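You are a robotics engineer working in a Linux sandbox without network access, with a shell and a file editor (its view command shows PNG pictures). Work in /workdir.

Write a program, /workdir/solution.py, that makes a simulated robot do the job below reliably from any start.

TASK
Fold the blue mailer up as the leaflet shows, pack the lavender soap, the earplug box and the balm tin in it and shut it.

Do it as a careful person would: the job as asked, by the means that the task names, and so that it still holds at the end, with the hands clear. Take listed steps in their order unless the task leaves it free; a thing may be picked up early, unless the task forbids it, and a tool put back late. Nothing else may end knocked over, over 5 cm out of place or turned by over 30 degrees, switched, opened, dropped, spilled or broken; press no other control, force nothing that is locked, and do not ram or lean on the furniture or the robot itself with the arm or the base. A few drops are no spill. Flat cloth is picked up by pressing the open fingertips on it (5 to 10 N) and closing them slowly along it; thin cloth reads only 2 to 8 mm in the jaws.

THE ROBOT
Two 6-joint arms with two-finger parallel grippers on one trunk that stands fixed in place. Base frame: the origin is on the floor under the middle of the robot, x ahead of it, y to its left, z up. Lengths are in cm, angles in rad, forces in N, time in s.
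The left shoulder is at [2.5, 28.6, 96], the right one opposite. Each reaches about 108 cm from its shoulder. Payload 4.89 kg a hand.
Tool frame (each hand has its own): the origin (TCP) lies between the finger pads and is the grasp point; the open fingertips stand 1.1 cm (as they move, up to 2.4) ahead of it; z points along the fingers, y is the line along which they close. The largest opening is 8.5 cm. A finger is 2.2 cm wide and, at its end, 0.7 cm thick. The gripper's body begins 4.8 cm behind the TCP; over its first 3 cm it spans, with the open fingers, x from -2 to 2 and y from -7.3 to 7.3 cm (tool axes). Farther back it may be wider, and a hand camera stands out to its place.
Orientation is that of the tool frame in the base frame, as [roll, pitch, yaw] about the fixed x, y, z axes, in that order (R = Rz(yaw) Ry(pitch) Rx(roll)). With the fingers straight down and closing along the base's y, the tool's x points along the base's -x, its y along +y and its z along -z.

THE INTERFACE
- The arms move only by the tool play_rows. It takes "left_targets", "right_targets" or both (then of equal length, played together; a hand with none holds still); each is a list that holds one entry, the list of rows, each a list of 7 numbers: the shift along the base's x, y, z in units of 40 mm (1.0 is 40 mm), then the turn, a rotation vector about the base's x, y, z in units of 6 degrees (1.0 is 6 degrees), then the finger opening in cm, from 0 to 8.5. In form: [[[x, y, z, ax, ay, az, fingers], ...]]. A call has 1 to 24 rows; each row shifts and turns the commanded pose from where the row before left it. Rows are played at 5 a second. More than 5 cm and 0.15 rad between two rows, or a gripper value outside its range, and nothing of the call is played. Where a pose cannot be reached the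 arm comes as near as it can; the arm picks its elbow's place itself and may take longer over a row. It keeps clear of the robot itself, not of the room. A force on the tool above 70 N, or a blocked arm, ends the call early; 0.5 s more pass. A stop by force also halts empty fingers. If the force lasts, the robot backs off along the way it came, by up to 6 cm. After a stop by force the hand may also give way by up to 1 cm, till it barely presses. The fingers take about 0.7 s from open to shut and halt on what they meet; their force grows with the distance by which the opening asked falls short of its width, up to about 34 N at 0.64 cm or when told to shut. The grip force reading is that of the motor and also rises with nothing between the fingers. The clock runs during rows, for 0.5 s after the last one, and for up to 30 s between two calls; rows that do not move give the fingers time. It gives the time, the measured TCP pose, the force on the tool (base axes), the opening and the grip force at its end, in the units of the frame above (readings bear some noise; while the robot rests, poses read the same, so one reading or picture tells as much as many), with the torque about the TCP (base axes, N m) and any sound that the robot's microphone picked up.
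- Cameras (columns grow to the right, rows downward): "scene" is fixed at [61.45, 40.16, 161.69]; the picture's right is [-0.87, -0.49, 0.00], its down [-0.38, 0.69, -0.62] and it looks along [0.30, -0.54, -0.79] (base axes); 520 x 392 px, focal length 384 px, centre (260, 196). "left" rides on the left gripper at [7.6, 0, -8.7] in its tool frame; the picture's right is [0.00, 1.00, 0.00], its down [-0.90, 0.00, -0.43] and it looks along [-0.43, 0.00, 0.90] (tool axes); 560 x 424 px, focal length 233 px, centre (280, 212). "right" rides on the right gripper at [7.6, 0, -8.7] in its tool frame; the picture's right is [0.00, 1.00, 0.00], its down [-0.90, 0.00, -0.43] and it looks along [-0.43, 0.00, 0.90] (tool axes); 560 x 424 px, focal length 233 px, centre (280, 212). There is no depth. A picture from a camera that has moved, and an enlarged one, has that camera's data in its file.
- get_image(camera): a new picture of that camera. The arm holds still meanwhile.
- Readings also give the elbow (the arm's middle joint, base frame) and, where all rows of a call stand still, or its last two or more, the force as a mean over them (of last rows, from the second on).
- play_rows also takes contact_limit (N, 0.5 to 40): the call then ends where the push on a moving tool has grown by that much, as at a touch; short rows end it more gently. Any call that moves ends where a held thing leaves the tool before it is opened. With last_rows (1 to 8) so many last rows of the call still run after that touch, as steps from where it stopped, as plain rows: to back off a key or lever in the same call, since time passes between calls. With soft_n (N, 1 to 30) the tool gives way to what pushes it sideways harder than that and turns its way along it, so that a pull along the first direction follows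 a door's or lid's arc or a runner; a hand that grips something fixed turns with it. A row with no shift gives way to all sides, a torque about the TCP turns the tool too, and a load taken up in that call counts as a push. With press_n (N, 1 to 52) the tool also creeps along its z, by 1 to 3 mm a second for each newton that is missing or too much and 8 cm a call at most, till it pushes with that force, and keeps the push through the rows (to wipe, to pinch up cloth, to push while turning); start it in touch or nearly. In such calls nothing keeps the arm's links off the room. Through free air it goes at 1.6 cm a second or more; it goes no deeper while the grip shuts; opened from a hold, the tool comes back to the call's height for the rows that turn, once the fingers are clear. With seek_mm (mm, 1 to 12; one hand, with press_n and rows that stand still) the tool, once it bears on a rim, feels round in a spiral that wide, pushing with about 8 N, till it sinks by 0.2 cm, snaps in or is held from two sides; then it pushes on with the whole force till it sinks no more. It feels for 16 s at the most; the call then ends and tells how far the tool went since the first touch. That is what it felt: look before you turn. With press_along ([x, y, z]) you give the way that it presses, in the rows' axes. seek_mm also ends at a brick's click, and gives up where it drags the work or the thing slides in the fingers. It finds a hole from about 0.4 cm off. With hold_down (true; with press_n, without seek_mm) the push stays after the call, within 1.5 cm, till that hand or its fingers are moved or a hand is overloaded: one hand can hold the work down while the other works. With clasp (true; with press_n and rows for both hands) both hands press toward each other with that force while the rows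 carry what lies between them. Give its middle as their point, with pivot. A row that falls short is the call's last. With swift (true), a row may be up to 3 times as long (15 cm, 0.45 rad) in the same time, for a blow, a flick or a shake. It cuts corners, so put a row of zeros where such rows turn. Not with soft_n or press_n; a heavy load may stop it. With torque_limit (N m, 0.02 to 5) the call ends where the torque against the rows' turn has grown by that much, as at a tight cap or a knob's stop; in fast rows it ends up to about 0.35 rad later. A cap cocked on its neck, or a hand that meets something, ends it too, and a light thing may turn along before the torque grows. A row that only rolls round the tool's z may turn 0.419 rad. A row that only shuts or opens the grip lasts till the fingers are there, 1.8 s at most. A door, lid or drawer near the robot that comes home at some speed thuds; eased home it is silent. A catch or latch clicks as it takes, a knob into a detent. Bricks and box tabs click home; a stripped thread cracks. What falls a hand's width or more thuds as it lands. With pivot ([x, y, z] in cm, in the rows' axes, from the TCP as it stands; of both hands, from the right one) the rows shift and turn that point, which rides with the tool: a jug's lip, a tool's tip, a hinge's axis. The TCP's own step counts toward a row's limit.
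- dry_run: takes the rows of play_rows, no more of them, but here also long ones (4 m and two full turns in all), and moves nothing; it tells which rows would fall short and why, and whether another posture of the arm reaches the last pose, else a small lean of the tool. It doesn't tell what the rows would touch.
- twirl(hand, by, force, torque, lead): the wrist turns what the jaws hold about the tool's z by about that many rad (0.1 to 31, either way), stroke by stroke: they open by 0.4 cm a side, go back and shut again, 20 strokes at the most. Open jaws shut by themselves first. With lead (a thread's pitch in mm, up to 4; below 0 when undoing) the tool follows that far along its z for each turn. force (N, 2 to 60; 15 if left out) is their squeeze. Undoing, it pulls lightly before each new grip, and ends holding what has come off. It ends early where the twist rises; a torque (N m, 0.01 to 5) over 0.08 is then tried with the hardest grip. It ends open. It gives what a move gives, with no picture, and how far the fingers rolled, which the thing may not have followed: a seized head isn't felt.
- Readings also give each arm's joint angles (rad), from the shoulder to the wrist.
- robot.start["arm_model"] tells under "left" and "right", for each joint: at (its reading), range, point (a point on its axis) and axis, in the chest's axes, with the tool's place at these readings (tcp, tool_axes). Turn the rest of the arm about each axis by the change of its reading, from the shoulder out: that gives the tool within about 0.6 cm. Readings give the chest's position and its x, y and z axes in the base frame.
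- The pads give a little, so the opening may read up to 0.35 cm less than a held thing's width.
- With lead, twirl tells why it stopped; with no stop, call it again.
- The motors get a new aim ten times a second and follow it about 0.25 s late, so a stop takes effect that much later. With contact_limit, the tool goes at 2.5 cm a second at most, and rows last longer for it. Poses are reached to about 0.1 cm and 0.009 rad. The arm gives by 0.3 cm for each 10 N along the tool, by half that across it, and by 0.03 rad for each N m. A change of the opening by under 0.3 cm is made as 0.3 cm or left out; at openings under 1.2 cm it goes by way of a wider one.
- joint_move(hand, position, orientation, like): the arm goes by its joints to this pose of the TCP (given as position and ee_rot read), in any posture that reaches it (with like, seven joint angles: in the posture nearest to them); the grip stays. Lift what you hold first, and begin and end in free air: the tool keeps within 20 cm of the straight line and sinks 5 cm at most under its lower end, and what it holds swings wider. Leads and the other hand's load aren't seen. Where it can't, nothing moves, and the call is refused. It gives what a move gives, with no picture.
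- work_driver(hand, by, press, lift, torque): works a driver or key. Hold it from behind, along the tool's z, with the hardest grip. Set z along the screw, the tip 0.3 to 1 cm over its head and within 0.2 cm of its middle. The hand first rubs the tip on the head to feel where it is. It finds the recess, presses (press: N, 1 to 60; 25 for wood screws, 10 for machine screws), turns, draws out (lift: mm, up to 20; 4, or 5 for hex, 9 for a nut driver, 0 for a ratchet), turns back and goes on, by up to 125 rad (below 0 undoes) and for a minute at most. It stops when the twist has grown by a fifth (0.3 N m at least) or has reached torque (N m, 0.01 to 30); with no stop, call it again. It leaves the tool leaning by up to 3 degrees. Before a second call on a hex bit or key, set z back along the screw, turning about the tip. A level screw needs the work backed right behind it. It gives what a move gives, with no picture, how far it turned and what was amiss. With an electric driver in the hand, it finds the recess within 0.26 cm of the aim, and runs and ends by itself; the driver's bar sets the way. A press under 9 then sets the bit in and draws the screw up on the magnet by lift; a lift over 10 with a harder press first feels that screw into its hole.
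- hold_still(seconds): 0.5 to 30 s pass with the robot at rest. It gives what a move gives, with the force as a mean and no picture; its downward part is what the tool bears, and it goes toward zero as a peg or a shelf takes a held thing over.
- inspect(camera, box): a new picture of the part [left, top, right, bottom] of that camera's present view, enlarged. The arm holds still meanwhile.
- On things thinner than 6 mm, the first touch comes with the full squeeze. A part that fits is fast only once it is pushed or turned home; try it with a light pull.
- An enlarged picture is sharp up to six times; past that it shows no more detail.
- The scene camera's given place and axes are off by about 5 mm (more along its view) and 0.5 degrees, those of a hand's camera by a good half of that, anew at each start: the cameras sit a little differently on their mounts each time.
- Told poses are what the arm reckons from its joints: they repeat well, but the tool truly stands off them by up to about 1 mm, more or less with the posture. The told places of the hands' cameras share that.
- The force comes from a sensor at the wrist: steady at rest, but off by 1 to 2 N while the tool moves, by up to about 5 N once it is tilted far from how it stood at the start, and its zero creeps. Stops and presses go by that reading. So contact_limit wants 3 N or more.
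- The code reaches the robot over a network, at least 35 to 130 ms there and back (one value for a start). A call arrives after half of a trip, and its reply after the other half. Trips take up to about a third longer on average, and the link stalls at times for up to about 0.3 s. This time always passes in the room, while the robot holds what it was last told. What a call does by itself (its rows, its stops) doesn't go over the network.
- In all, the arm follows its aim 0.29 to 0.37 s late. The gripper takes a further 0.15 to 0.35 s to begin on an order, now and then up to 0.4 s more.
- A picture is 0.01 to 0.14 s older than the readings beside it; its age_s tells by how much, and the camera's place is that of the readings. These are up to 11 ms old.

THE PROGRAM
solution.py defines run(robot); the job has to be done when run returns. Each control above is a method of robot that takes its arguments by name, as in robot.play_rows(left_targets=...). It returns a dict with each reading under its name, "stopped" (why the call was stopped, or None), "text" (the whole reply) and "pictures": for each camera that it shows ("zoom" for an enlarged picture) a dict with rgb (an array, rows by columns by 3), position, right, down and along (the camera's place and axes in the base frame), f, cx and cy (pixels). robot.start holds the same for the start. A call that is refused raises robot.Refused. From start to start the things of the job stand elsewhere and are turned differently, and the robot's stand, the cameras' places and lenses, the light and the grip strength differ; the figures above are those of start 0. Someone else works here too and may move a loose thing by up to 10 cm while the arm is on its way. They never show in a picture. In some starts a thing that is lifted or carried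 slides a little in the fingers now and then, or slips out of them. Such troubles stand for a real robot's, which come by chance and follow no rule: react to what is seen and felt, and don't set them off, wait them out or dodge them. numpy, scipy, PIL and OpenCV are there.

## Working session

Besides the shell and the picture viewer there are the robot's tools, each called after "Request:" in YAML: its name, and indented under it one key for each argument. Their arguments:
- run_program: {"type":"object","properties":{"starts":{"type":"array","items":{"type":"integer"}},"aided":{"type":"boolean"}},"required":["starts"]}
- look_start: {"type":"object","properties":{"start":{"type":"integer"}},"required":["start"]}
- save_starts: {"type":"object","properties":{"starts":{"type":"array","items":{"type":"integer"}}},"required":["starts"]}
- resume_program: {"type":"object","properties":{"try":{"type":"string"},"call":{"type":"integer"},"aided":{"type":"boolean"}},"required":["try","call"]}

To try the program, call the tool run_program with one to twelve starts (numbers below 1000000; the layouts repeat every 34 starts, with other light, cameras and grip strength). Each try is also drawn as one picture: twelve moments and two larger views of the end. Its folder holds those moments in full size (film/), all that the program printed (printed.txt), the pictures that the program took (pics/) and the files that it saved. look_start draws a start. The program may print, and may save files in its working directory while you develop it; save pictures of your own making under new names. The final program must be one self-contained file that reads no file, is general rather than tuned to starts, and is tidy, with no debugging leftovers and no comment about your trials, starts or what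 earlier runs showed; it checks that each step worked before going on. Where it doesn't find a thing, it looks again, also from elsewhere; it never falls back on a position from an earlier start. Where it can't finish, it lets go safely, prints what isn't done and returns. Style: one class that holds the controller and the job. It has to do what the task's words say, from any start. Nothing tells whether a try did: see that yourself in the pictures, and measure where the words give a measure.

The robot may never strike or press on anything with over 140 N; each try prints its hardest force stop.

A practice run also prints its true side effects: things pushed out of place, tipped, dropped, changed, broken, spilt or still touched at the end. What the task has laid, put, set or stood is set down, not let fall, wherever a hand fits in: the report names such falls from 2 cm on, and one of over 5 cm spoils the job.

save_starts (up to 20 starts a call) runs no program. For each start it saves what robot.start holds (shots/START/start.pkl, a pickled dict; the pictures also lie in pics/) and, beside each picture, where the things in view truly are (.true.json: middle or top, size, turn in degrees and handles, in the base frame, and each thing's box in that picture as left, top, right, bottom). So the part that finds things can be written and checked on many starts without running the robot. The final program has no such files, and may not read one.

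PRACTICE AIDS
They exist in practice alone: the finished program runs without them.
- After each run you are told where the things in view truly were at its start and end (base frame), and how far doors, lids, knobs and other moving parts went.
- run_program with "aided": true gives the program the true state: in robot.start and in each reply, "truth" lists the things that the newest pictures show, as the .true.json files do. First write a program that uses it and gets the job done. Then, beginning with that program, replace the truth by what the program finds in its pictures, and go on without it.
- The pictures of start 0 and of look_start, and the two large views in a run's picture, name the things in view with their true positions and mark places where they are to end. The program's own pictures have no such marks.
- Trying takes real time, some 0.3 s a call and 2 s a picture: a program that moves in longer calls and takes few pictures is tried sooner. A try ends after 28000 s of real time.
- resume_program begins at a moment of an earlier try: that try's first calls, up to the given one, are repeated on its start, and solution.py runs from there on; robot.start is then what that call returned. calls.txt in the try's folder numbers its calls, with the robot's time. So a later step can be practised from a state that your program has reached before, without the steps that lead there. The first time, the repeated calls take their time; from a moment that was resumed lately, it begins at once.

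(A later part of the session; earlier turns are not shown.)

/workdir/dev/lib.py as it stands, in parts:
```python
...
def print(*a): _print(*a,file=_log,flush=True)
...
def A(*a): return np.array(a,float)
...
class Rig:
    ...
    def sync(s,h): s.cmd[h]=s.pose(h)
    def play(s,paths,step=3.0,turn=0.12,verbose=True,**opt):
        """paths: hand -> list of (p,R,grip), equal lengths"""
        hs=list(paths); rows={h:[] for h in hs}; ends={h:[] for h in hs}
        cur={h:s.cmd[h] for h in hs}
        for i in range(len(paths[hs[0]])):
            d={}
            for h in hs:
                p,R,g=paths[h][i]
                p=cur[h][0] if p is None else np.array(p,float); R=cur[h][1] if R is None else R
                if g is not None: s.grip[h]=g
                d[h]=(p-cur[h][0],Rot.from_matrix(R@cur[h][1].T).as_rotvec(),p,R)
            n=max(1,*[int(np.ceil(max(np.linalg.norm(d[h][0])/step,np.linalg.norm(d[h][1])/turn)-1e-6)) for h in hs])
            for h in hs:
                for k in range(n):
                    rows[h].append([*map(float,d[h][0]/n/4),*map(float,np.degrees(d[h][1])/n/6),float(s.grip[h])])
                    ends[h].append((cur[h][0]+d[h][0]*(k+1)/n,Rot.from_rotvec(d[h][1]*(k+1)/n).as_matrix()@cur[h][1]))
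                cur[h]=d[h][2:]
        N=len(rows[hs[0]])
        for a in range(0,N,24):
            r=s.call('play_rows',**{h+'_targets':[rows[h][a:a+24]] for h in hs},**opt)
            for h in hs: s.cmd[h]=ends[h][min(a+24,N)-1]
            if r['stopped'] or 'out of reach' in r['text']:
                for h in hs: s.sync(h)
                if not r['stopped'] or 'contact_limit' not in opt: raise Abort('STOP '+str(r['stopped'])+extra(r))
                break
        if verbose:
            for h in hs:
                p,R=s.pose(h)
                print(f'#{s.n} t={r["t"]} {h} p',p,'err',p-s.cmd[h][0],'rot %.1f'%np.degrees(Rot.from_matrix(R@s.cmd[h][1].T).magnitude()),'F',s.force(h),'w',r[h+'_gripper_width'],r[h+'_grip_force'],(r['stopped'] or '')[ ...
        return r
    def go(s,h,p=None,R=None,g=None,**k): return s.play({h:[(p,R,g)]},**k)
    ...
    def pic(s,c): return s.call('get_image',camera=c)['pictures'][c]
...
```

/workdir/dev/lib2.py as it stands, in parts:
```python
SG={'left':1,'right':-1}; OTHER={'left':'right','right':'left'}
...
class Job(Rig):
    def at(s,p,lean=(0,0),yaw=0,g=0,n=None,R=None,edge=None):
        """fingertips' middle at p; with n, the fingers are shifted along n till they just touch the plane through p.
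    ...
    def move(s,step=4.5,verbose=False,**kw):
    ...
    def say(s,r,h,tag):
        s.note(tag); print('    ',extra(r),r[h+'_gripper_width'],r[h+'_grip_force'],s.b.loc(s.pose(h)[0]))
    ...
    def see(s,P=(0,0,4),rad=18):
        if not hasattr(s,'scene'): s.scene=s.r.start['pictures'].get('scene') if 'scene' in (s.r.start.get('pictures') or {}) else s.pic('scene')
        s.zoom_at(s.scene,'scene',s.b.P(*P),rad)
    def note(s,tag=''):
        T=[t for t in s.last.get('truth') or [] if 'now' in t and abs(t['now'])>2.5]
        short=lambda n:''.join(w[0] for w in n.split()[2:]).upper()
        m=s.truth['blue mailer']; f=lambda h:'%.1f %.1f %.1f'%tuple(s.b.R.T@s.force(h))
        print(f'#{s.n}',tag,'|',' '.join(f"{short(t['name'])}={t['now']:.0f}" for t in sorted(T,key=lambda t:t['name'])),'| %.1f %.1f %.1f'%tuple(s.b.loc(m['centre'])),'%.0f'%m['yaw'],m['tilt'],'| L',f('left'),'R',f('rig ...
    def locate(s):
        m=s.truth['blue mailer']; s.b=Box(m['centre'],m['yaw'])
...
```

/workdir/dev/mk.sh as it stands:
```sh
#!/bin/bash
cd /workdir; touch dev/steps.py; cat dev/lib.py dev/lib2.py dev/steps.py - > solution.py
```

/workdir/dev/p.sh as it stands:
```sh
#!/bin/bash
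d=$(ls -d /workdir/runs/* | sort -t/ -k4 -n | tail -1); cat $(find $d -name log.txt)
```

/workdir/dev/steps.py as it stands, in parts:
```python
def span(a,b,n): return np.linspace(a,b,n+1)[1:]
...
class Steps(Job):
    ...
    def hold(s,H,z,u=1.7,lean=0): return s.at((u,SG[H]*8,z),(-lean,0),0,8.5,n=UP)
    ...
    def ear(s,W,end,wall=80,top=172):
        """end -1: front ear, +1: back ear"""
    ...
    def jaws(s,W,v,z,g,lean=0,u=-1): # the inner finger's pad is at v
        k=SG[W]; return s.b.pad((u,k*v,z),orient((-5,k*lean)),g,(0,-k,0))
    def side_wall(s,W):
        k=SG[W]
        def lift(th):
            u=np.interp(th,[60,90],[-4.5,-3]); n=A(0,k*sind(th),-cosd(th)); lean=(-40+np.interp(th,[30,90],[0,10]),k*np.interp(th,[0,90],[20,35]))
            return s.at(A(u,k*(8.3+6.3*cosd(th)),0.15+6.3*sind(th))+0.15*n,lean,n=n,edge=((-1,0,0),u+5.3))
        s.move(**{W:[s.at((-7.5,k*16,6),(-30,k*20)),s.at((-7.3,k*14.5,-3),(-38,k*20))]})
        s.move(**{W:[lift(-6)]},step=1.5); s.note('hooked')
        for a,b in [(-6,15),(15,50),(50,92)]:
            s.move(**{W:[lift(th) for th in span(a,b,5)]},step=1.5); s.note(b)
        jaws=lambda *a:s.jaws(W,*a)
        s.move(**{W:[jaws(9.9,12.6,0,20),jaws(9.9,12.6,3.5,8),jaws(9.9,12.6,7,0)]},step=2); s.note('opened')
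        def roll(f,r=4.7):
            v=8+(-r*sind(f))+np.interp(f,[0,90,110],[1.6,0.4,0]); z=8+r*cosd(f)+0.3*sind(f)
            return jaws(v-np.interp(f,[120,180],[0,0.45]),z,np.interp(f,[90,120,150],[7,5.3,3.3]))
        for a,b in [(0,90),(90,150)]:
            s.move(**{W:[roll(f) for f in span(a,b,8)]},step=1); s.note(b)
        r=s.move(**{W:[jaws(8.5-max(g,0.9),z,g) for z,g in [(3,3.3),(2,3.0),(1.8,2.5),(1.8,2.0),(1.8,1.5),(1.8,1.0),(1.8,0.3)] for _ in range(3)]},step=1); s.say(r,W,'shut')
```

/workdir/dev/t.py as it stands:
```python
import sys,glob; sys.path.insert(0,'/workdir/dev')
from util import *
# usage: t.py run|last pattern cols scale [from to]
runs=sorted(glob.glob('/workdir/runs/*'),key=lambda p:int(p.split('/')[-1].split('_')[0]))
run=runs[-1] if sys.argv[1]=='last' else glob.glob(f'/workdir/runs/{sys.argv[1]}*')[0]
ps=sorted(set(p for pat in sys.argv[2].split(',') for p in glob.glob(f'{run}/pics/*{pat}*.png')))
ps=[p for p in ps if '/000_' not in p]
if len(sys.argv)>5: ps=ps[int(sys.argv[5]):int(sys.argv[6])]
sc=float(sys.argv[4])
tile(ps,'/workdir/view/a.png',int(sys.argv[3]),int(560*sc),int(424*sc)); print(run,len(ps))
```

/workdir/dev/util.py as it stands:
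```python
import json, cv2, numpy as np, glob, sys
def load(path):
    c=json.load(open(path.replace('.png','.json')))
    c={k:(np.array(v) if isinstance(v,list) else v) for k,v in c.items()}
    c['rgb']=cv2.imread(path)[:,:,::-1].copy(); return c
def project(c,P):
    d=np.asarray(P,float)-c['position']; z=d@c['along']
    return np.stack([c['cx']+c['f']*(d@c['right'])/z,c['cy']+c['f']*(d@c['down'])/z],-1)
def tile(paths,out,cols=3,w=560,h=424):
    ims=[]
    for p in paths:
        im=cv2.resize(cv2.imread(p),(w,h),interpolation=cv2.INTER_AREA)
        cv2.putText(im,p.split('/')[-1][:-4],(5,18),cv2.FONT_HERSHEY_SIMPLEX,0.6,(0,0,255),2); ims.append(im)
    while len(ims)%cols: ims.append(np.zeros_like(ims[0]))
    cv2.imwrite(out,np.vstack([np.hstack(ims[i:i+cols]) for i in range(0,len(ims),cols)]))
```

View /workdir/view/a.png

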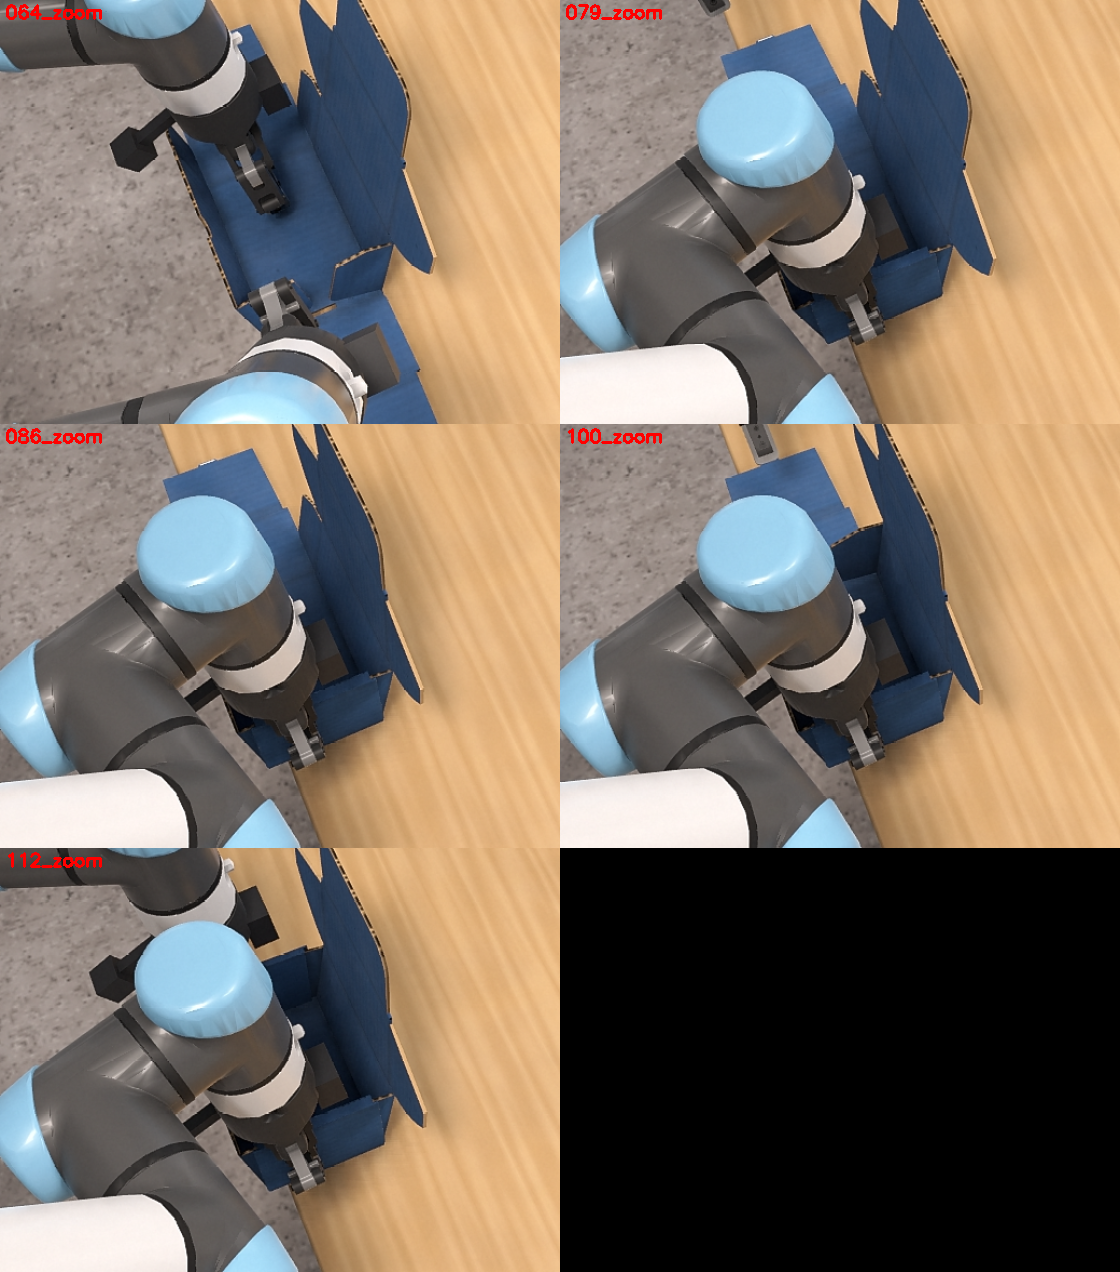

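```bash
cd /workdir; ls runs | tail -6; for r in 021 022 023; do echo == $r; cat $(find runs/${r}* -name log.txt) | cut -c1-200 | tail -22; done; ls runs/022*; tail -30 $(find runs/022* -name 'solution.py' | head -1)
```

```text
019_start20
020_start20
021_start20
022_start20
023_start20
024_start20
== 021
#56 160 | BW=68 FW=62 LBE=-1 RBE=146 RFE=102 | 0.1 0.0 0.1 -89 0 | L -1.9 1.9 21.4 R -1.9 -2.3 -0.9
#57 185 | BW=62 FW=62 LBE=-1 RBE=172 RFE=102 | 0.1 0.0 0.1 -89 0 | L -1.9 1.8 21.2 R -2.7 -1.5 -1.4
#59 waited | BW=62 FW=62 LBE=-1 RBE=172 RFE=102 | 0.2 0.0 0.1 -89 0 | L -1.8 1.6 21.2 R -2.5 -0.9 -1.4
#60 released | BW=62 FW=62 LBE=-1 | 0.2 0.0 0.1 -89 0 | L -1.4 1.8 20.8 R -0.9 0.2 -1.8
#62 hooked | BW=62 FW=62 LBE=-1 RFE=102 | 0.2 0.0 0.1 -89 0 | L -1.8 2.1 21.3 R -0.9 -1.2 -0.3
#63 15 | BW=62 FW=62 LBE=-1 RFE=102 | 0.2 0.0 0.1 -89 0 | L -1.7 1.9 20.4 R -32.3 4.1 -19.1
#64 50 | BW=63 FW=62 LBE=-1 RFE=102 ROW=49 | 0.8 -0.2 0.1 -86 0 | L 1.2 0.8 19.5 R -0.8 -3.0 -0.9
#65 80 | BW=63 FW=62 LBE=-1 RBE=101 RFE=102 ROW=80 | 0.8 -0.2 0.1 -86 0 | L 0.9 0.8 20.0 R -0.8 -2.6 -1.7
#66 92 | BW=63 FW=62 LBE=-1 RBE=101 RFE=102 ROW=92 | 0.8 -0.2 0.1 -86 0 | L 1.0 0.9 20.0 R -1.0 -2.5 -1.2
#68 up | BW=63 FW=62 LBE=-1 RFE=102 RIW=3 ROW=86 RWT=3 | 0.8 -0.2 0.1 -86 0 | L 2.4 0.8 20.2 R 0.2 -0.7 -1.7
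#69 opened | BW=63 FW=62 LBE=-1 RFE=102 RIW=3 ROW=88 RWT=4 | 0.8 -0.2 0.1 -86 0 | L 1.8 1.1 20.3 R 0.4 0.1 0.2
#71 30 | BW=63 FW=63 LBE=-1 RBE=107 RFE=107 RIW=6 ROW=98 RWT=7 | 0.8 -0.2 0.1 -86 0 | L 2.1 1.0 20.1 R 0.0 -0.7 0.3
#73 60 | BW=62 FW=63 LBE=-1 RBE=117 RFE=117 RIW=14 ROW=101 RWT=24 | 0.8 -0.2 0.1 -86 0 | L 2.2 1.1 20.5 R 0.7 -0.9 2.2
#76 90 | BW=62 FW=63 LBE=-1 RBE=107 RFE=108 RIW=11 ROW=98 RWT=64 | 0.8 -0.2 0.1 -86 0 | L 2.0 1.9 20.8 R 1.0 -0.1 3.9
#78 120 | BW=62 FW=63 LBE=-1 RBE=103 RFE=103 RIW=23 ROW=96 RWT=93 | 0.8 -0.2 0.1 -86 0 | L 2.1 0.8 19.9 R 1.6 0.2 4.2
#81 150 | BW=62 FW=62 LBE=-1 RBE=95 RFE=95 RIW=53 ROW=92 RWT=97 | 0.8 -0.2 0.1 -86 0 | L 1.8 1.0 20.4 R 0.1 1.2 2.0
#83 170 | BW=62 FW=62 LBE=-1 RBE=89 RFE=89 RIW=70 ROW=89 RWT=95 | 0.8 -0.2 0.1 -86 0 | L 2.3 1.2 19.9 R 0.2 0.6 11.7
#84 shut | BW=62 FW=62 LBE=-1 RBE=89 RFE=89 RIW=72 ROW=89 RWT=93 | 0.8 -0.2 0.1 -86 0 | L 4.0 0.9 19.1 R -6.2 5.0 31.6
 2.11
#85 waited | BW=62 FW=62 LBE=-1 RBE=89 RFE=89 RIW=73 ROW=89 RWT=92 | 0.8 -0.2 0.1 -86 0 | L 4.0 0.9 18.8 R -6.2 4.4 31.3
 2.09
#87 let go | BW=62 FW=62 LBE=-1 RIW=45 RWT=56 | 0.8 -0.2 0.1 -86 0 | L 2.0 1.1 20.2 R 0.6 0.7 -0.1
== 022
#9 90 | BW=62 FW=63 LBE=-1 RBE=110 RFE=111 RIW=12 ROW=99 RWT=62 | 0.6 -0.2 0.1 -86 0 | L 2.0 1.7 20.4 R 0.7 -0.5 3.8
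#11 120 | BW=62 FW=63 LBE=-1 RBE=103 RFE=104 RIW=20 ROW=96 RWT=93 | 0.6 -0.2 0.1 -86 0 | L 1.3 1.0 20.4 R 0.8 0.4 3.9
#13 150 | BW=62 FW=62 LBE=-1 RBE=96 RFE=96 RIW=50 ROW=93 RWT=97 | 0.6 -0.2 0.1 -86 0 | L 1.8 0.8 20.3 R 0.3 1.0 2.1
#14 (3, 3.3) | BW=62 FW=62 LBE=-1 RBE=95 RFE=95 RIW=55 ROW=92 RWT=97 | 0.6 -0.2 0.1 -86 0 | L 1.6 0.9 20.2 R -0.3 -1.6 3.6
      3.41 1.9 [ 0.04 -6.97  5.43]
#15 (2, 3.3) | BW=62 FW=62 LBE=-1 RBE=96 RFE=96 RIW=59 ROW=93 RWT=97 | 0.6 -0.2 0.1 -86 0 | L 1.5 1.1 20.4 R 0.5 -3.2 4.6
      3.43 2.9 [ 0.08 -6.98  4.55]
#16 (1.5, 3.0) | BW=62 FW=62 LBE=-1 RBE=94 RFE=94 RIW=62 ROW=92 RWT=98 | 0.6 -0.2 0.1 -86 0 | L 1.8 1.2 20.1 R -2.0 -2.9 9.7
      3.19 7.0 [ 0.06 -7.1   4.25]
#19 (1.5, 2.5) | BW=62 FW=62 LBE=-1 RBE=93 RFE=93 RIW=70 ROW=91 RWT=92 | 0.6 -0.2 0.1 -86 0 | L 1.7 0.9 20.5 R 0.7 -2.5 7.5
      2.88 15.3 [ 0.07 -7.33  4.29]
#20 (1.5, 2.0) | BW=62 FW=62 LBE=-1 RBE=91 RFE=91 RIW=83 ROW=90 RWT=84 | 0.6 -0.2 0.1 -86 0 | L 1.7 1.2 20.3 R 1.7 -1.7 9.6
      2.45 15.9 [ 0.08 -7.61  4.32]
#21 (1.5, 1.5) | BW=62 FW=62 LBE=-1 RBE=90 RFE=90 RIW=95 ROW=90 RWT=76 | 0.6 -0.2 0.1 -86 0 | L 2.0 1.3 19.8 R -0.4 -1.7 9.4
      1.97 16.7 [ 0.06 -7.85  4.34]
#24 (1.5, 1.0) | BW=62 FW=62 LBE=-1 RBE=90 RFE=90 RIW=100 ROW=90 RWT=80 | 0.6 -0.2 0.1 -86 0 | L 1.7 1.3 20.3 R 0.0 -4.4 5.6
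     heard: click 1.03 4.1 [ 0.09 -8.21  4.13]
#25 (1.5, 0.3) | BW=62 FW=62 LBE=-1 RBE=90 RFE=90 RIW=100 ROW=90 RWT=80 | 0.5 -0.2 0.1 -86 0 | L 1.6 1.9 20.2 R -1.7 -10.6 6.2
      1.01 28.3 [-0.   -8.16  4.16]
#26 waited | BW=62 FW=62 LBE=-1 RBE=90 RFE=90 RIW=100 ROW=90 RWT=80 | 0.5 -0.2 0.1 -86 0 | L 1.3 1.7 20.1 R -2.2 -10.0 6.2
      1.01 28.5 [-0.   -8.16  4.15]
#27 let go | BW=62 FW=62 LBE=-1 RIW=99 RWT=80 | 0.5 -0.2 0.1 -87 0 | L 1.1 1.8 20.7 R 0.4 0.7 -0.5
== 023
#2 held | BW=62 FW=62 RIW=99 ROW=89 RWT=80 | -0.1 0.0 0.1 -86 0 | L -13.1 8.8 48.1 R 0.2 0.6 -0.5
#5 75 | BW=62 FW=73 RFE=89 RIW=99 ROW=90 RWT=80 | 0.1 -0.0 0.1 -86 0 | L -12.0 8.2 47.9 R -3.4 -1.3 -0.8
#7 85 | BW=62 FW=73 RFE=89 RIW=99 ROW=89 RWT=80 | 0.7 -0.0 0.2 -84 0 | L -1.8 3.7 44.4 R -10.6 -5.5 -6.8
#9 90 | BW=62 FW=74 RFE=89 RIW=101 ROW=89 RWT=78 | 1.1 0.0 0.3 -83 1 | L 1.5 2.4 43.2 R -12.9 -7.9 -4.7
#11 93 | BW=62 FW=74 RFE=89 RIW=102 ROW=89 RWT=77 | 1.4 0.1 0.4 -82 1 | L 3.0 2.9 41.4 R -11.5 -7.4 -3.9
#13 96 | BW=62 FW=74 RFE=89 RIW=103 ROW=89 RWT=76 | 1.6 0.1 0.4 -81 2 | L 4.8 4.3 41.6 R -12.5 -8.6 -3.7
#15 85 | BW=62 FW=74 RFE=89 RIW=103 ROW=90 RWT=76 | 1.6 0.1 0.1 -81 0 | L 4.3 4.9 39.6 R -0.3 -0.8 -0.4
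#17 60 | BW=62 FW=73 RFE=89 RIW=103 ROW=90 RWT=76 | 1.6 0.1 0.1 -81 0 | L 4.4 5.1 39.8 R -0.6 -1.2 -0.3
#20 75 | BW=74 FW=73 LOW=3 RBE=89 RIW=103 RLW=-10 ROW=90 RWT=76 | 1.2 0.1 1.3 -82 7 | L -11.6 8.8 56.0 R 11.9 -11.8 -15.9
#22 85 | BW=74 FW=73 LOW=3 RBE=89 RIW=103 RLW=-18 ROW=90 RWT=76 | 0.8 0.0 1.4 -83 10 | L -18.7 11.4 61.5 R 17.8 -15.5 -15.0
#24 90 | BW=74 FW=73 LOW=3 RBE=89 RIW=104 RLW=-21 ROW=90 RWT=75 | 0.6 -0.0 1.5 -84 11 | L -22.7 11.3 63.9 R 21.3 -17.0 -14.4
ABORT STOP stopped in row 1 (left hand): the force on the tool passed its limit at 71 N (the readings are from after the stop); the commanded pose is now the measured onestops so far: 1, the hardest a
calls.txt
film
film.png
log.txt
pics
printed.txt
solution.py
    def side_wall(s,W):
        k=SG[W]
        def lift(th,u=-3.3):
            n=A(0,k*sind(th),-cosd(th)); lean=(-40+np.interp(th,[30,90],[0,10]),k*np.interp(th,[0,90],[20,35]))
            return s.at(A(u,k*(8.3+6.3*cosd(th)),0.15+6.3*sind(th))+0.15*n,lean,n=n,depth=np.interp(th,[30,60],[1.2,3]))
        s.move(**{W:[s.at((-8,k*18,6),(-35,k*20)),lift(-14,-7.5)]})
        s.move(**{W:[lift(-14,-4.9)]},step=1.5); s.note('hooked')
        for a,b in [(-14,15),(15,50),(50,92)]:
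            s.move(**{W:[lift(th,np.interp(th,[25,55],[-4.9,-2.5])) for th in span(a,b,5)]},step=1.5); s.note(b)
        def jaws(v,z,g,lean=0): # the inner finger's pad is at v
            R=orient((0,k*lean)); return s.b.pad((0,k*v,z),R,g,(0,-k,0))
        s.move(**{W:[jaws(9.9,12.6,0,20)]},step=2)
        s.move(**{W:[jaws(9.9,12.6,3.5,8),jaws(9.9,12.6,7,0)]},step=2); s.note('opened')
        def roll(f,r=4.7):
            v=8+(-r*sind(f))+np.interp(f,[0,90,110],[1.6,0.4,0]); z=8+r*cosd(f)+0.3*sind(f)
            return jaws(v-np.interp(f,[120,180],[0,0.45]),z,np.interp(f,[90,120,150,180],[7,5.3,3.3,0.9]))
        for a,b in [(0,90),(90,120),(120,150)]:
            s.move(**{W:[roll(f) for f in span(a,b,6)]},step=1); s.wait(0.5); s.note(b)
    def say(s,r,h,tag):
        s.note(tag); print('    ',extra(r),r[h+'_gripper_width'],r[h+'_grip_force'],s.b.loc(s.pose(h)[0]))
@guard
def run(robot):
    s=Steps(robot); s.locate(); s.grip['right']=0
    s.side_wall('right'); W='right'; k=-1
    def jaws(v,z,g): return s.b.pad((0,k*v,z),DOWN,g,(0,-k,0))
    for z,g in [(3,3.3),(2,3.3),(1.5,3.0),(1.5,2.5),(1.5,2.0),(1.5,1.5),(1.5,1.0),(1.5,0.3)]:
        r=s.move(**{W:[jaws(8.5-max(g,0.9),z,g)]*2},step=1); s.say(r,W,(z,g))
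        if g in(3.0,1.5): s.pic('left'); s.pic('right')
    s.say(s.wait(1),W,'waited')
    s.move(**{W:[s.at((0,k*8,1.5),g=3)]*4+[s.at((0,k*8,14),g=3),s.at((-3,k*20,16),g=3)]}); s.note('let go'); s.see((0,k*6,6),16); s.pic('right')
```

```bash
cd /workdir && grep -lE "front wall 1[3-9][0-9]|FW=1[3-9][0-9]|BW=1[3-9][0-9]|back wall 1[3-9][0-9]" $(find runs -name log.txt -o -name printed.txt); for f in $(find runs -name log.txt -o -name printed.txt | sort); do grep -HE "front wall 1(3[6-9]|[4-9][0-9])|FW=1(3[6-9]|[4-9][0-9])|BW=1(3[6-9]|[4-9][0-9])|back wall 1(3[6-9]|[4-9][0-9])" $f | cut -c1-260; done | head -30
```

```text
runs/024_start20/log.txt
runs/019_start20/log.txt
runs/021_start20/log.txt
runs/018_start20/log.txt
runs/021_start20/log.txt:#27 waited | BW=136 FW=-9 LBE=-2 L=-7 RBE=-2 | 0.0 0.0 0.1 -89 0 | L -2.1 1.9 24.3 R 6.1 -0.4 2.8
runs/024_start20/log.txt:#15 141 | BW=136 FW=-7 L=-11 | -0.1 0.1 0.1 -89 0 | L 0.0 0.8 24.2 R 8.3 -0.5 4.1
```

```bash
cd /workdir
cut -c1-200 runs/018*/log.txt | head -50; echo; cut -c1-200 runs/019*/log.txt | head -40; for r in 006 007 008 009 010 011 012; do f=$(ls runs/${r}*/log.txt 2>/dev/null); [ -n "$f" ] && echo == $r && grep -E "front wall|FW" $f | cut -c1-220 | tail -8; done
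```

```text
#3 pressed |  | 0.0 0.0 0.1 -88 0 | L -1.8 -0.2 6.8 R -1.5 -0.6 6.8
#4 dragged |  | 1.5 0.3 0.1 -90 0 | L 2.1 1.6 8.0 R 2.7 0.0 4.7
#8 pressed |  | 0.0 0.0 0.1 -90 0 | L -2.3 -0.1 6.2 R -1.6 -0.7 7.1
#9 dragged |  | 0.3 0.0 0.2 -89 0 | L 2.3 0.9 7.1 R 3.0 -0.6 5.9
#12 held |  | 0.0 0.0 0.1 -89 0 | L -1.6 1.3 18.4 R -0.8 -0.5 -0.8
#13 pushed |  | -0.1 0.0 0.1 -90 0 | L -3.3 1.3 19.3 R 8.1 -0.4 -1.3
#14 5 | BW=2 L=3 TF=2 | -0.1 0.0 0.1 -90 0 | L -3.1 1.6 18.7 R 3.9 -1.6 -1.5
#15 12 | BW=6 L=7 TF=4 | -0.1 0.0 0.1 -90 0 | L -3.5 1.6 18.6 R 3.7 -2.4 -1.1
#16 25 |  | -0.1 0.0 0.1 -90 0 | L -3.3 1.2 18.6 R 0.1 -0.8 -1.1
#17 45 |  | -0.1 0.0 0.1 -90 0 | L -3.5 1.1 18.6 R -0.2 -0.2 -1.1
#19 70 |  | -0.1 0.0 0.1 -90 0 | L -2.4 -0.7 18.1 R 0.4 -0.6 -0.3
#20 90 |  | -0.1 0.0 0.1 -90 0 | L -3.0 -0.1 18.8 R 0.6 0.2 -0.2
#21 105 |  | -0.1 0.0 0.1 -90 0 | L -2.9 0.1 19.0 R 0.2 0.5 -0.7
#22 118 |  | -0.1 0.0 0.1 -90 0 | L -2.3 0.1 18.9 R 0.1 0.7 -0.4
#23 128 |  | -0.1 0.0 0.1 -90 0 | L -2.5 0.1 19.0 R -0.3 0.5 -0.3
#24 137 |  | -0.1 0.0 0.1 -90 0 | L -2.6 0.1 18.7 R 0.0 0.2 -0.2
#25 140 |  | -0.1 0.0 0.1 -90 0 | L -2.6 -0.2 18.7 R 0.5 0.2 -0.4
#27 waited |  | -0.1 0.0 0.1 -90 0 | L -2.9 0.1 18.8 R 0.2 0.5 -0.3
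#28 released |  | -0.1 0.0 0.1 -90 0 | L -2.7 0.2 18.7 R -0.4 -0.2 -1.0
#33 held | FW=4 | 0.0 0.0 0.1 -89 0 | L -6.2 3.3 23.9 R -3.7 -1.8 -0.7
#34 10 | FW=18 | 0.0 0.0 0.2 -89 0 | L -6.0 3.6 23.5 R -1.6 -0.7 -3.1
#35 40 | FW=40 | 0.0 0.0 0.2 -89 0 | L -6.0 3.3 23.5 R -1.7 -2.1 -3.3
#36 70 | FW=68 | 0.1 -0.0 0.2 -89 0 | L -5.3 2.9 23.4 R -3.1 -1.4 -0.2
#37 100 | FW=97 | 0.1 -0.0 0.1 -89 0 | L -5.4 2.8 23.4 R -3.3 -0.2 -0.6
#38 125 | FW=121 | 0.1 -0.0 0.1 -89 0 | L -5.3 2.5 23.5 R -2.6 -2.0 0.2
#39 135 | FW=130 | 0.1 -0.0 0.1 -89 0 | L -5.2 2.5 23.3 R -1.7 -0.6 1.0
#40 140 | FW=134 | 0.1 -0.0 0.1 -89 0 | L -4.3 2.5 22.8 R -5.3 -2.7 3.5
#41 145 | FW=134 | 0.2 -0.0 0.1 -89 0 | L 0.1 1.9 21.8 R -12.2 -2.2 9.7
#43 waited | FW=134 | 0.2 -0.0 0.1 -89 0 | L 0.4 1.4 21.6 R -11.4 -1.8 9.8
#44 released | FW=79 | 0.2 -0.0 0.1 -89 0 | L -3.0 3.1 22.5 R -1.0 -1.3 -0.1

#4 dragged |  | 2.3 0.3 0.1 -90 0 | L 2.3 2.1 6.2 R 2.5 -0.6 7.0
#9 dragged |  | 0.4 0.0 0.1 -90 0 | L 1.5 1.6 6.2 R 2.8 -0.6 6.0
#12 tipped | BW=-1 FW=-2 | -0.1 0.0 0.6 -90 9 | L -1.7 0.4 1.4 R -1.1 -0.5 -1.3
#14 under | BW=-1 FW=-2 | -0.1 0.0 0.6 -90 9 | L -2.1 0.1 1.1 R -1.1 -0.9 -1.5
#16 held | BW=7 FW=-2 L=5 | 0.0 0.0 0.1 -90 0 | L -0.8 1.7 17.8 R -0.9 -1.4 -1.9
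#17 25 | BW=13 FW=-2 L=9 TF=1 | 0.0 0.0 0.4 -90 4 | L -1.3 2.2 19.8 R -1.0 -2.0 -3.1
#18 45 | BW=22 FW=-2 L=10 TF=1 | -0.1 0.0 0.7 -90 12 | L -2.9 3.2 24.5 R -0.6 -2.7 -2.9
#20 75 | BW=68 FW=-2 L=10 TF=2 | 0.0 0.0 0.1 -90 0 | L -0.3 1.9 19.4 R 0.5 -1.0 -1.7
#21 100 | BW=93 FW=-2 L=9 TF=2 | 0.0 0.0 0.1 -90 0 | L 0.3 2.4 19.0 R 0.2 0.0 -1.2
#22 118 | BW=116 FW=-2 L=5 TF=1 | 0.0 0.0 0.1 -90 0 | L -0.1 1.9 19.0 R 1.1 0.2 0.3
#23 128 | BW=127 FW=-2 L=1 | 0.0 0.0 0.1 -90 0 | L -0.4 1.7 19.6 R 0.6 0.0 1.4
#24 134 | BW=133 FW=-2 L=1 | 0.0 0.0 0.1 -90 0 | L -0.6 1.9 19.1 R 2.1 0.7 0.1
#25 138 | BW=135 FW=-2 LBE=-1 RBE=-1 | 0.0 0.0 0.1 -90 0 | L -0.9 2.1 19.0 R 3.6 0.2 1.0
#27 waited | BW=135 FW=-2 LBE=-2 RBE=-2 | 0.0 0.0 0.1 -90 0 | L -1.1 2.2 19.2 R 3.2 0.1 0.6
#28 released | BW=76 FW=-2 LBE=-1 L=1 RBE=-1 | 0.0 0.0 0.1 -90 0 | L -0.6 1.8 19.2 R -0.8 -0.4 -1.6
ABORT STOP Noneright hand out of reach, approached as far as the arm can: row 13 (row 13: the arm would meet the robot's body; short by 1.1 cm and 0.0 rad)
== 006
== 007
== 008
== 009
== 010
== 011
== 012
```

```bash
cd /workdir && cat >> dev/steps.py <<'EOF'
    def pinch_ears(s,W):
        k=SG[W]; at=lambda z,g,v=8.05:s.at((0.1,k*v,z),(-8,0),0,g)
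        s.move(**{W:[at(13,4,7.8),at(4,4,7.8),at(1.4,4,7.8)]},step=3); s.note('round ears')
        r=s.move(**{W:[at(1.4,2.5),at(1.4,1.5),at(1.4,0),at(1.4,0),at(1.4,0)]}); s.say(r,W,'pinched')
        r=s.move(**{W:[at(0.5,0),at(-0.4,0)]},step=0.3); s.say(r,W,'drawn down')
EOF
cat > /tmp/main.py <<'EOF'
@guard
def run(robot):
    s=Steps(robot); s.locate(); s.grip['right']=0; s.grip['left']=8.5
    s.pinch_ears('right'); s.see(); s.pic('left')
    s.move(left=[s.hold('left',10,0,8),s.at((-3,18,14),(-10,25))]); s.sync('left'); s.note('free'); s.locate(); s.see()
    s.ear('left',-1,90); s.ear('left',1,90); s.see()
    s.side_wall('left'); s.see()
    s.move(right=[s.at((0.1,-8,0.6),(-8,0),0,3)]*4+[s.at((-1,-8,12),(-8,0),0,3),s.at((-5,-16,12),(-20,-20),0,0)]); s.note('swapped'); s.locate()
    s.side_wall('right'); s.see()
EOF
dev/mk.sh < /tmp/main.py; sed -n 40,50p runs/024*/calls.txt | cut -c1-120
```

```text
40 105.3 s play_rows
41 107.7 s play_rows
42 109.7 s play_rows
43 114.0 s play_rows
44 116.8 s play_rows
45 119.6 s play_rows
46 119.7 s inspect
47 121.9 s play_rows
48 123.1 s play_rows
49 124.9 s play_rows
50 126.7 s play_rows
```

Request:
resume_program:
  try: "024_start20"
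  call: 45
  aided: true

```text
start 20: the program ran to its end; ended at 184 s after 28 calls; force stops 0; side effects: post is still touched; post right front ear is still touched; post right back ear is still touched; post right side is still touched; post left side is still touched; post left inner is still touched; picture: runs/025_start20/film.png
truly, at the start (base frame, cm): blue mailer middle [73.8, -1.8, 74.1], turned -88.0 degrees; lavender soap middle [71.4, 28.8, 75.8], turned -73.0 degrees; blue mailer inside top [74.2, -1.8, 74.3], turned -88.0 degrees; earplug box middle [79.9, 31.3, 75.7], turned -73.0 degrees; balm tin middle [69.3, -37.4, 75.7], turned -158.0 degrees; blue mailer right front ear middle [65.3, -12.3, 74.1], turned to -0.0 degrees (shut 90.0, open 0.0); blue mailer left inner wall middle [73.3, 18.6, 74.2], turned to -0.0 degrees (shut 90.0, open 0.0); blue mailer front wall middle [64.9, -2.1, 74.1], turned to 0.0 degrees (shut 90.0, open 0.0); long cork mat middle [75.5, 29.9, 74.4], turned 17.0 degrees; blue mailer right wall top middle [74.3, -18.2, 74.1], turned to 0.0 degrees (shut 90.0, open 0.0); blue mailer left front ear middle [64.7, 8.2, 74.1], turned to -0.0 degrees (shut 90.0, open 0.0); blue mailer right inner wall middle [74.4, -22.3, 74.1], turned to 0.0 degrees (shut 90.0, open 0.0); blue mailer left wall top middle [73.4, 14.5, 74.2], turned to 0.0 degrees (shut 90.0, open 0.0); blue mailer right outer wall middle [74.2, -14.0, 74.1], turned to -0.0 degrees (shut 90.0, open 0.0); small cork mat middle [69.3, -37.4, 74.4], turned -68.0 degrees; blue mailer left outer wall middle [73.5, 10.4, 74.2], turned to 0.0 degrees (shut 90.0, open 0.0)
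truly, at the end (base frame, cm): blue mailer middle [60.5, -4.7, 74.2], turned -89.0 degrees; lavender soap middle [71.4, 28.8, 75.8], turned -73.0 degrees; earplug box middle [79.9, 31.3, 75.7], turned -73.0 degrees; balm tin middle [69.3, -37.4, 75.7], turned -158.0 degrees; blue mailer left front ear middle [57.6, 3.3, 77.8], turned to 89.5 degrees (shut 90.0, open 0.0); blue mailer left outer wall middle [60.4, 3.6, 78.0], turned to 90.0 degrees (shut 90.0, open 0.0); blue mailer left inner wall middle [60.4, 3.0, 78.3], turned to 111.4 degrees (shut 90.0, open 0.0); blue mailer right front ear middle [57.7, -12.7, 77.8], turned to 90.2 degrees (shut 90.0, open 0.0); blue mailer right back ear middle [63.5, -12.6, 77.9], turned to 90.3 degrees (shut 90.0, open 0.0); blue mailer left wall top middle [60.4, 3.3, 82.0], turned to 68.7 degrees (shut 90.0, open 0.0); blue mailer left back ear middle [63.3, 3.3, 77.9], turned to 89.5 degrees (shut 90.0, open 0.0); blue mailer right outer wall middle [60.6, -16.9, 74.2], turned to 0.0 degrees (shut 90.0, open 0.0); blue mailer front wall middle [55.4, -4.8, 78.0], turned to 91.1 degrees (shut 90.0, open 0.0); blue mailer right wall top middle [60.6, -21.1, 74.2], turned to 0.1 degrees (shut 90.0, open 0.0); blue mailer back wall middle [65.7, -4.6, 78.0], turned to 88.5 degrees (shut 90.0, open 0.0); blue mailer left lid wing middle [65.7, 5.4, 86.7], turned to 0.0 degrees (shut 90.0, open 0.0)
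truly, parts that move: blue mailer right front ear turns from 90 (shut) to 0 (open) degrees: -0 at the start, -1.5 to 169.5 on the way, 90.2 at the end; blue mailer left inner wall turns from 90 (shut) to 0 (open) degrees: -0 at the start, -0 to 111.4 on the way, 111.4 at the end; blue mailer front wall turns from 90 (shut) to 0 (open) degrees: 0 at the start, -6.6 to 135.2 on the way, 91.1 at the end; blue mailer right wall top turns from 90 (shut) to 0 (open) degrees: 0 at the start, 0 to 0.1 on the way, 0.1 at the end; blue mailer left front ear turns from 90 (shut) to 0 (open) degrees: -0 at the start, -1.5 to 172 on the way, 89.5 at the end; blue mailer right inner wall turns from 90 (shut) to 0 (open) degrees: 0 at the start, 0 to 0 on the way, 0 at the end; blue mailer left wall top turns from 90 (shut) to 0 (open) degrees: 0 at the start, 0 to 71.1 on the way, 68.7 at the end; blue mailer right outer wall turns from 90 (shut) to 0 (open) degrees: -0 at the start, -0 to 1.2 on the way, 0 at the end
```

```bash
cd /workdir && dev/p.sh; python3 dev/t.py last zoom,left 3 0.8
```

```text
#1 round ears | BW=77 FW=79 RBE=94 RFE=99 | 0.0 0.0 0.1 -89 0 | L -3.1 1.7 24.3 R 0.2 0.2 0.2
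#2 pinched | BW=76 FW=79 RBE=90 RFE=90 | 0.0 0.0 0.2 -89 0 | L -3.1 1.8 23.8 R 1.4 -0.0 0.1
      0.29 28.5 [-0.3  -7.97  3.79]
#3 drawn down | BW=89 FW=92 RBE=90 RFE=90 | 0.0 0.0 0.1 -89 0 | L -2.3 1.6 23.3 R -4.9 -1.2 17.8
      0.31 28.6 [-0.3  -7.97  2.79]
#7 free | BW=89 FW=92 RBE=90 RFE=90 | 0.0 0.0 0.2 -89 0 | L -0.6 -0.5 0.1 R -3.3 -1.7 18.4
#10 90 | BW=89 FW=92 LFE=84 RBE=91 RFE=90 | 0.4 -0.0 0.2 -91 0 | L -1.7 1.5 -0.3 R -1.4 -1.2 17.4
#11 172 | BW=89 FW=92 LFE=172 RBE=90 RFE=90 | 0.1 -0.0 0.2 -89 0 | L 2.8 1.7 -0.5 R -3.2 0.2 19.2
#13 released | BW=89 FW=92 RBE=90 RFE=90 | 0.1 -0.0 0.2 -89 0 | L -0.9 -0.7 0.6 R -2.5 0.2 18.8
#15 90 | BW=89 FW=92 LBE=85 LFE=100 RBE=90 RFE=90 | -0.1 0.1 0.2 -87 0 | L -0.6 0.7 0.2 R -1.7 0.8 17.0
#16 172 | BW=89 FW=92 LBE=171 LFE=100 RBE=90 RFE=90 | 0.0 0.0 0.1 -88 0 | L -1.3 -0.2 0.1 R -1.1 0.3 18.1
#18 released | BW=89 FW=92 RBE=90 RFE=90 | 0.0 0.0 0.2 -88 0 | L -0.3 -0.7 0.0 R -0.9 0.0 17.9
#21 hooked | BW=89 FW=92 LFE=100 RBE=90 RFE=90 | 0.0 0.0 0.2 -88 0 | L -1.4 -0.7 -0.1 R -1.0 -0.4 18.7
#22 15 | BW=89 FW=92 LFE=100 LOW=9 RBE=90 RFE=90 | 0.1 -0.0 0.2 -88 1 | L -1.7 0.2 -0.8 R -1.1 -0.7 17.0
#23 50 | BW=89 FW=92 LFE=100 LOW=44 RBE=90 RFE=90 | 0.2 -0.0 0.3 -89 1 | L -2.2 -0.1 -1.2 R -0.8 -1.1 19.2
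#24 92 | BW=89 FW=92 LBE=99 LFE=100 LOW=88 RBE=90 RFE=90 | 0.3 -0.0 0.2 -89 1 | L -0.9 1.2 -0.4 R -0.6 0.0 17.0
#25 opened | BW=89 FW=92 LIW=3 LOW=86 LWT=4 RBE=90 RFE=90 | 0.3 -0.0 0.2 -89 0 | L -0.8 0.3 -0.1 R 0.1 0.9 18.2
#26 90 | FW=92 LBE=99 LFE=100 LIW=22 LOW=90 LWT=65 RBE=90 RFE=90 | 0.2 -0.0 0.1 -89 0 | L 0.0 1.3 2.7 R 0.1 0.9 17.7
#27 150 | FW=91 LBE=96 LFE=97 LIW=80 LOW=90 LWT=71 RBE=90 RFE=90 | 0.2 -0.0 0.1 -89 0 | L -0.2 -1.1 1.9 R 0.5 0.7 18.4
ABORT STOP stopped in row 21 (left hand): the held thing left the tool; the commanded pose is now the measured one
/workdir/runs/025_start20 4
```

View /workdir/view/a.png

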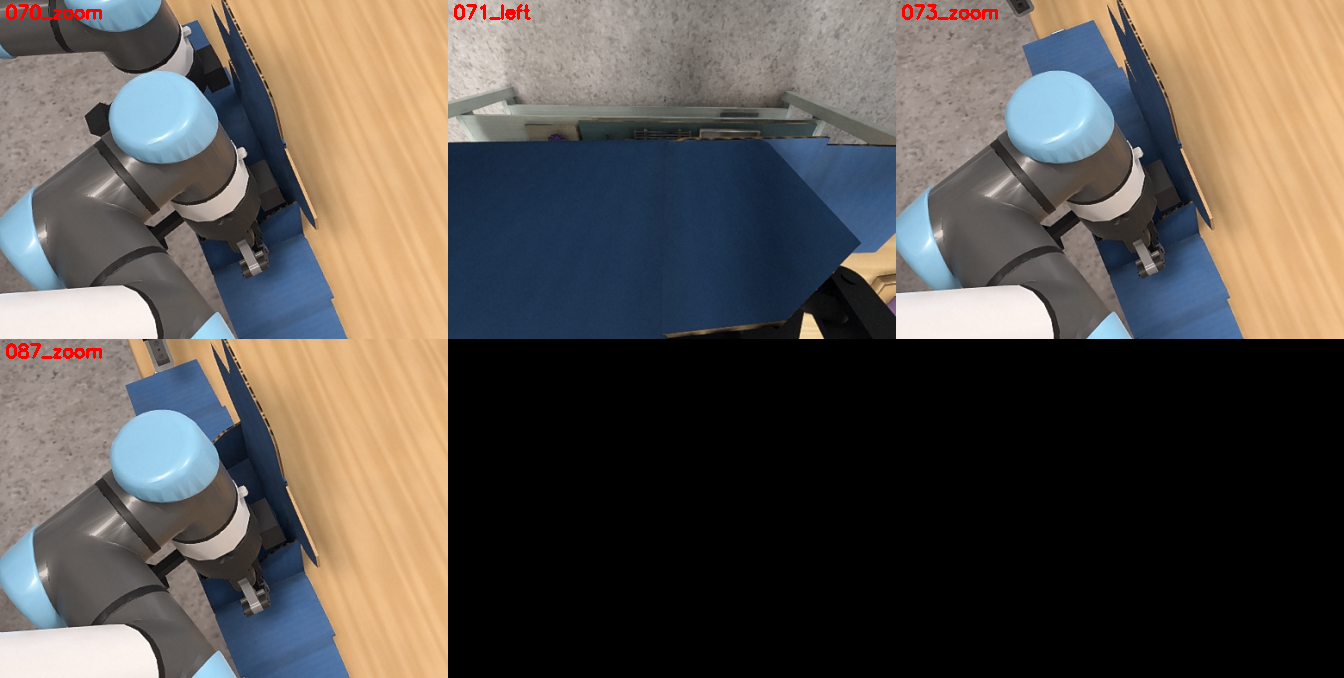

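```bash
cd /workdir && python3 - <<'EOF'
import re
t=open('dev/steps.py').read()
a=t.index("        def roll(f,r=4.7):")
t=t[:a]+"    def roll_in(s,W):\n        jaws=lambda *a:s.jaws(W,*a)\n"+t[a:]
t=t.replace("for a,b in [(0,90),(90,150)]:\n            s.move(**{W:[roll(f) for f in span(a,b,8)]},step=1); s.note(b)","for a,b in [(0,60),(60,90),(90,120),(120,150)]:\n            s.move(**{W:[roll(f) for f in span(a,b,5)]},step=1); s.note(b)")
t=t.replace("""        r=s.move(**{W:[jaws(8.5-max(g,0.9),z,g) for z,g in [(3,3.3),(2,3.0),(1.8,2.5),(1.8,2.0),(1.8,1.5),(1.8,1.0),(1.8,0.3)] for _ in range(3)]},step=1); s.say(r,W,'shut')""",
"""        for z,g in [(3,3.3),(2,3.0),(1.6,2.5),(1.6,2.0),(1.6,1.5),(1.6,1.0),(1.6,0.3)]:
            r=s.move(**{W:[jaws(8.5-max(g,0.9),z,g)]*2},step=1); s.say(r,W,(z,g))""")
open('dev/steps.py','w').write(t)
t=open('dev/lib.py').read()
t=t.replace("if not r['stopped'] or 'contact_limit' not in opt:","if 'left the tool' in str(r['stopped']): print('   (left the tool)')\n                elif not r['stopped'] or 'contact_limit' not in opt:")
open('dev/lib.py','w').write(t)
EOF
cat > /tmp/main.py <<'EOF'
@guard
def run(robot):
    s=Steps(robot); s.locate(); s.grip['right']=0; s.grip['left']=7
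    s.go('right',s.cmd['right'][0]+A(0,0,1.1),step=0.3); s.sync('right'); s.note('eased')
    s.roll_in('left'); s.see()
    s.move(right=[s.at((0.1,-8,0.8),(-8,0),0,3)]*4+[s.at((-1,-8,12),(-8,0),0,3),s.at((-5,-16,12),(-20,-20),0,0)]); s.note('swapped'); s.locate()
    s.side_wall('right'); s.roll_in('right'); s.see()
EOF
dev/mk.sh < /tmp/main.py; tail -8 runs/025*/calls.txt | cut -c1-120
```

```text
66 165.6 s play_rows
67 167.4 s play_rows
68 169.2 s play_rows
69 170.9 s play_rows
70 173.3 s play_rows
71 176.5 s play_rows
72 178.9 s play_rows
73 184.0 s play_rows
```

Request:
resume_program:
  try: "025_start20"
  call: 70
  aided: true

```text
start 20: the program ran to its end; ended at 232 s after 33 calls; force stops 0; side effects: post right side is still touched; post right inner is still touched; post left side is still touched; post left inner is still touched; picture: runs/026_start20/film.png
truly, at the start (base frame, cm): blue mailer middle [73.8, -1.8, 74.1], turned -88.0 degrees; lavender soap middle [71.4, 28.8, 75.8], turned -73.0 degrees; blue mailer inside top [74.2, -1.8, 74.3], turned -88.0 degrees; earplug box middle [79.9, 31.3, 75.7], turned -73.0 degrees; balm tin middle [69.3, -37.4, 75.7], turned -158.0 degrees; blue mailer right front ear middle [65.3, -12.3, 74.1], turned to -0.0 degrees (shut 90.0, open 0.0); blue mailer left inner wall middle [73.3, 18.6, 74.2], turned to -0.0 degrees (shut 90.0, open 0.0); blue mailer front wall middle [64.9, -2.1, 74.1], turned to 0.0 degrees (shut 90.0, open 0.0); long cork mat middle [75.5, 29.9, 74.4], turned 17.0 degrees; blue mailer right wall top middle [74.3, -18.2, 74.1], turned to 0.0 degrees (shut 90.0, open 0.0); blue mailer left front ear middle [64.7, 8.2, 74.1], turned to -0.0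 degrees (shut 90.0, open 0.0); blue mailer right inner wall middle [74.4, -22.3, 74.1], turned to 0.0 degrees (shut 90.0, open 0.0); blue mailer left wall top middle [73.4, 14.5, 74.2], turned to 0.0 degrees (shut 90.0, open 0.0); blue mailer right outer wall middle [74.2, -14.0, 74.1], turned to -0.0 degrees (shut 90.0, open 0.0); small cork mat middle [69.3, -37.4, 74.4], turned -68.0 degrees; blue mailer left outer wall middle [73.5, 10.4, 74.2], turned to 0.0 degrees (shut 90.0, open 0.0)
truly, at the end (base frame, cm): blue mailer middle [60.4, -4.9, 74.1], turned -89.0 degrees; lavender soap middle [71.4, 28.8, 75.8], turned -73.0 degrees; earplug box middle [79.9, 31.3, 75.7], turned -73.0 degrees; balm tin middle [69.3, -37.4, 75.7], turned -158.0 degrees; blue mailer left inner wall middle [60.2, 2.8, 78.2], turned to 103.3 degrees (shut 90.0, open 0.0); blue mailer left outer wall middle [60.2, 3.4, 78.0], turned to 90.1 degrees (shut 90.0, open 0.0); blue mailer right inner wall middle [60.5, -12.6, 78.3], turned to 108.6 degrees (shut 90.0, open 0.0); blue mailer right outer wall middle [60.5, -13.2, 78.0], turned to 90.3 degrees (shut 90.0, open 0.0); blue mailer right front ear middle [57.6, -12.9, 77.9], turned to 89.9 degrees (shut 90.0, open 0.0); blue mailer left front ear middle [57.3, 3.0, 77.9], turned to 89.6 degrees (shut 90.0, open 0.0); blue mailer right wall top middle [60.5, -12.9, 82.0], turned to 71.5 degrees (shut 90.0, open 0.0); blue mailer left wall top middle [60.2, 3.1, 81.9], turned to 77.0 degrees (shut 90.0, open 0.0); blue mailer left back ear middle [63.3, 3.2, 78.0], turned to 89.6 degrees (shut 90.0, open 0.0); blue mailer right back ear middle [63.6, -12.8, 78.0], turned to 89.9 degrees (shut 90.0, open 0.0); blue mailer front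 wall middle [55.2, -5.0, 78.0], turned to 89.2 degrees (shut 90.0, open 0.0); blue mailer back wall middle [65.7, -4.8, 78.0], turned to 86.9 degrees (shut 90.0, open 0.0)
truly, parts that move: blue mailer right front ear turns from 90 (shut) to 0 (open) degrees: -0 at the start, -0 to 98.6 on the way, 89.9 at the end; blue mailer left inner wall turns from 90 (shut) to 0 (open) degrees: -0 at the start, -0 to 109.8 on the way, 103.3 at the end; blue mailer front wall turns from 90 (shut) to 0 (open) degrees: 0 at the start, 0 to 91.7 on the way, 89.2 at the end; blue mailer right wall top turns from 90 (shut) to 0 (open) degrees: 0 at the start, 0 to 99.2 on the way, 71.5 at the end; blue mailer left front ear turns from 90 (shut) to 0 (open) degrees: -0 at the start, -1.4 to 172 on the way, 89.6 at the end; blue mailer right inner wall turns from 90 (shut) to 0 (open) degrees: 0 at the start, 0 to 109 on the way, 108.6 at the end; blue mailer left wall top turns from 90 (shut) to 0 (open) degrees: 0 at the start, 0 to 99.1 on the way, 77 at the end; blue mailer right outer wall turns from 90 (shut) to 0 (open) degrees: -0 at the start, -0.2 to 90.4 on the way, 90.3 at the end
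```

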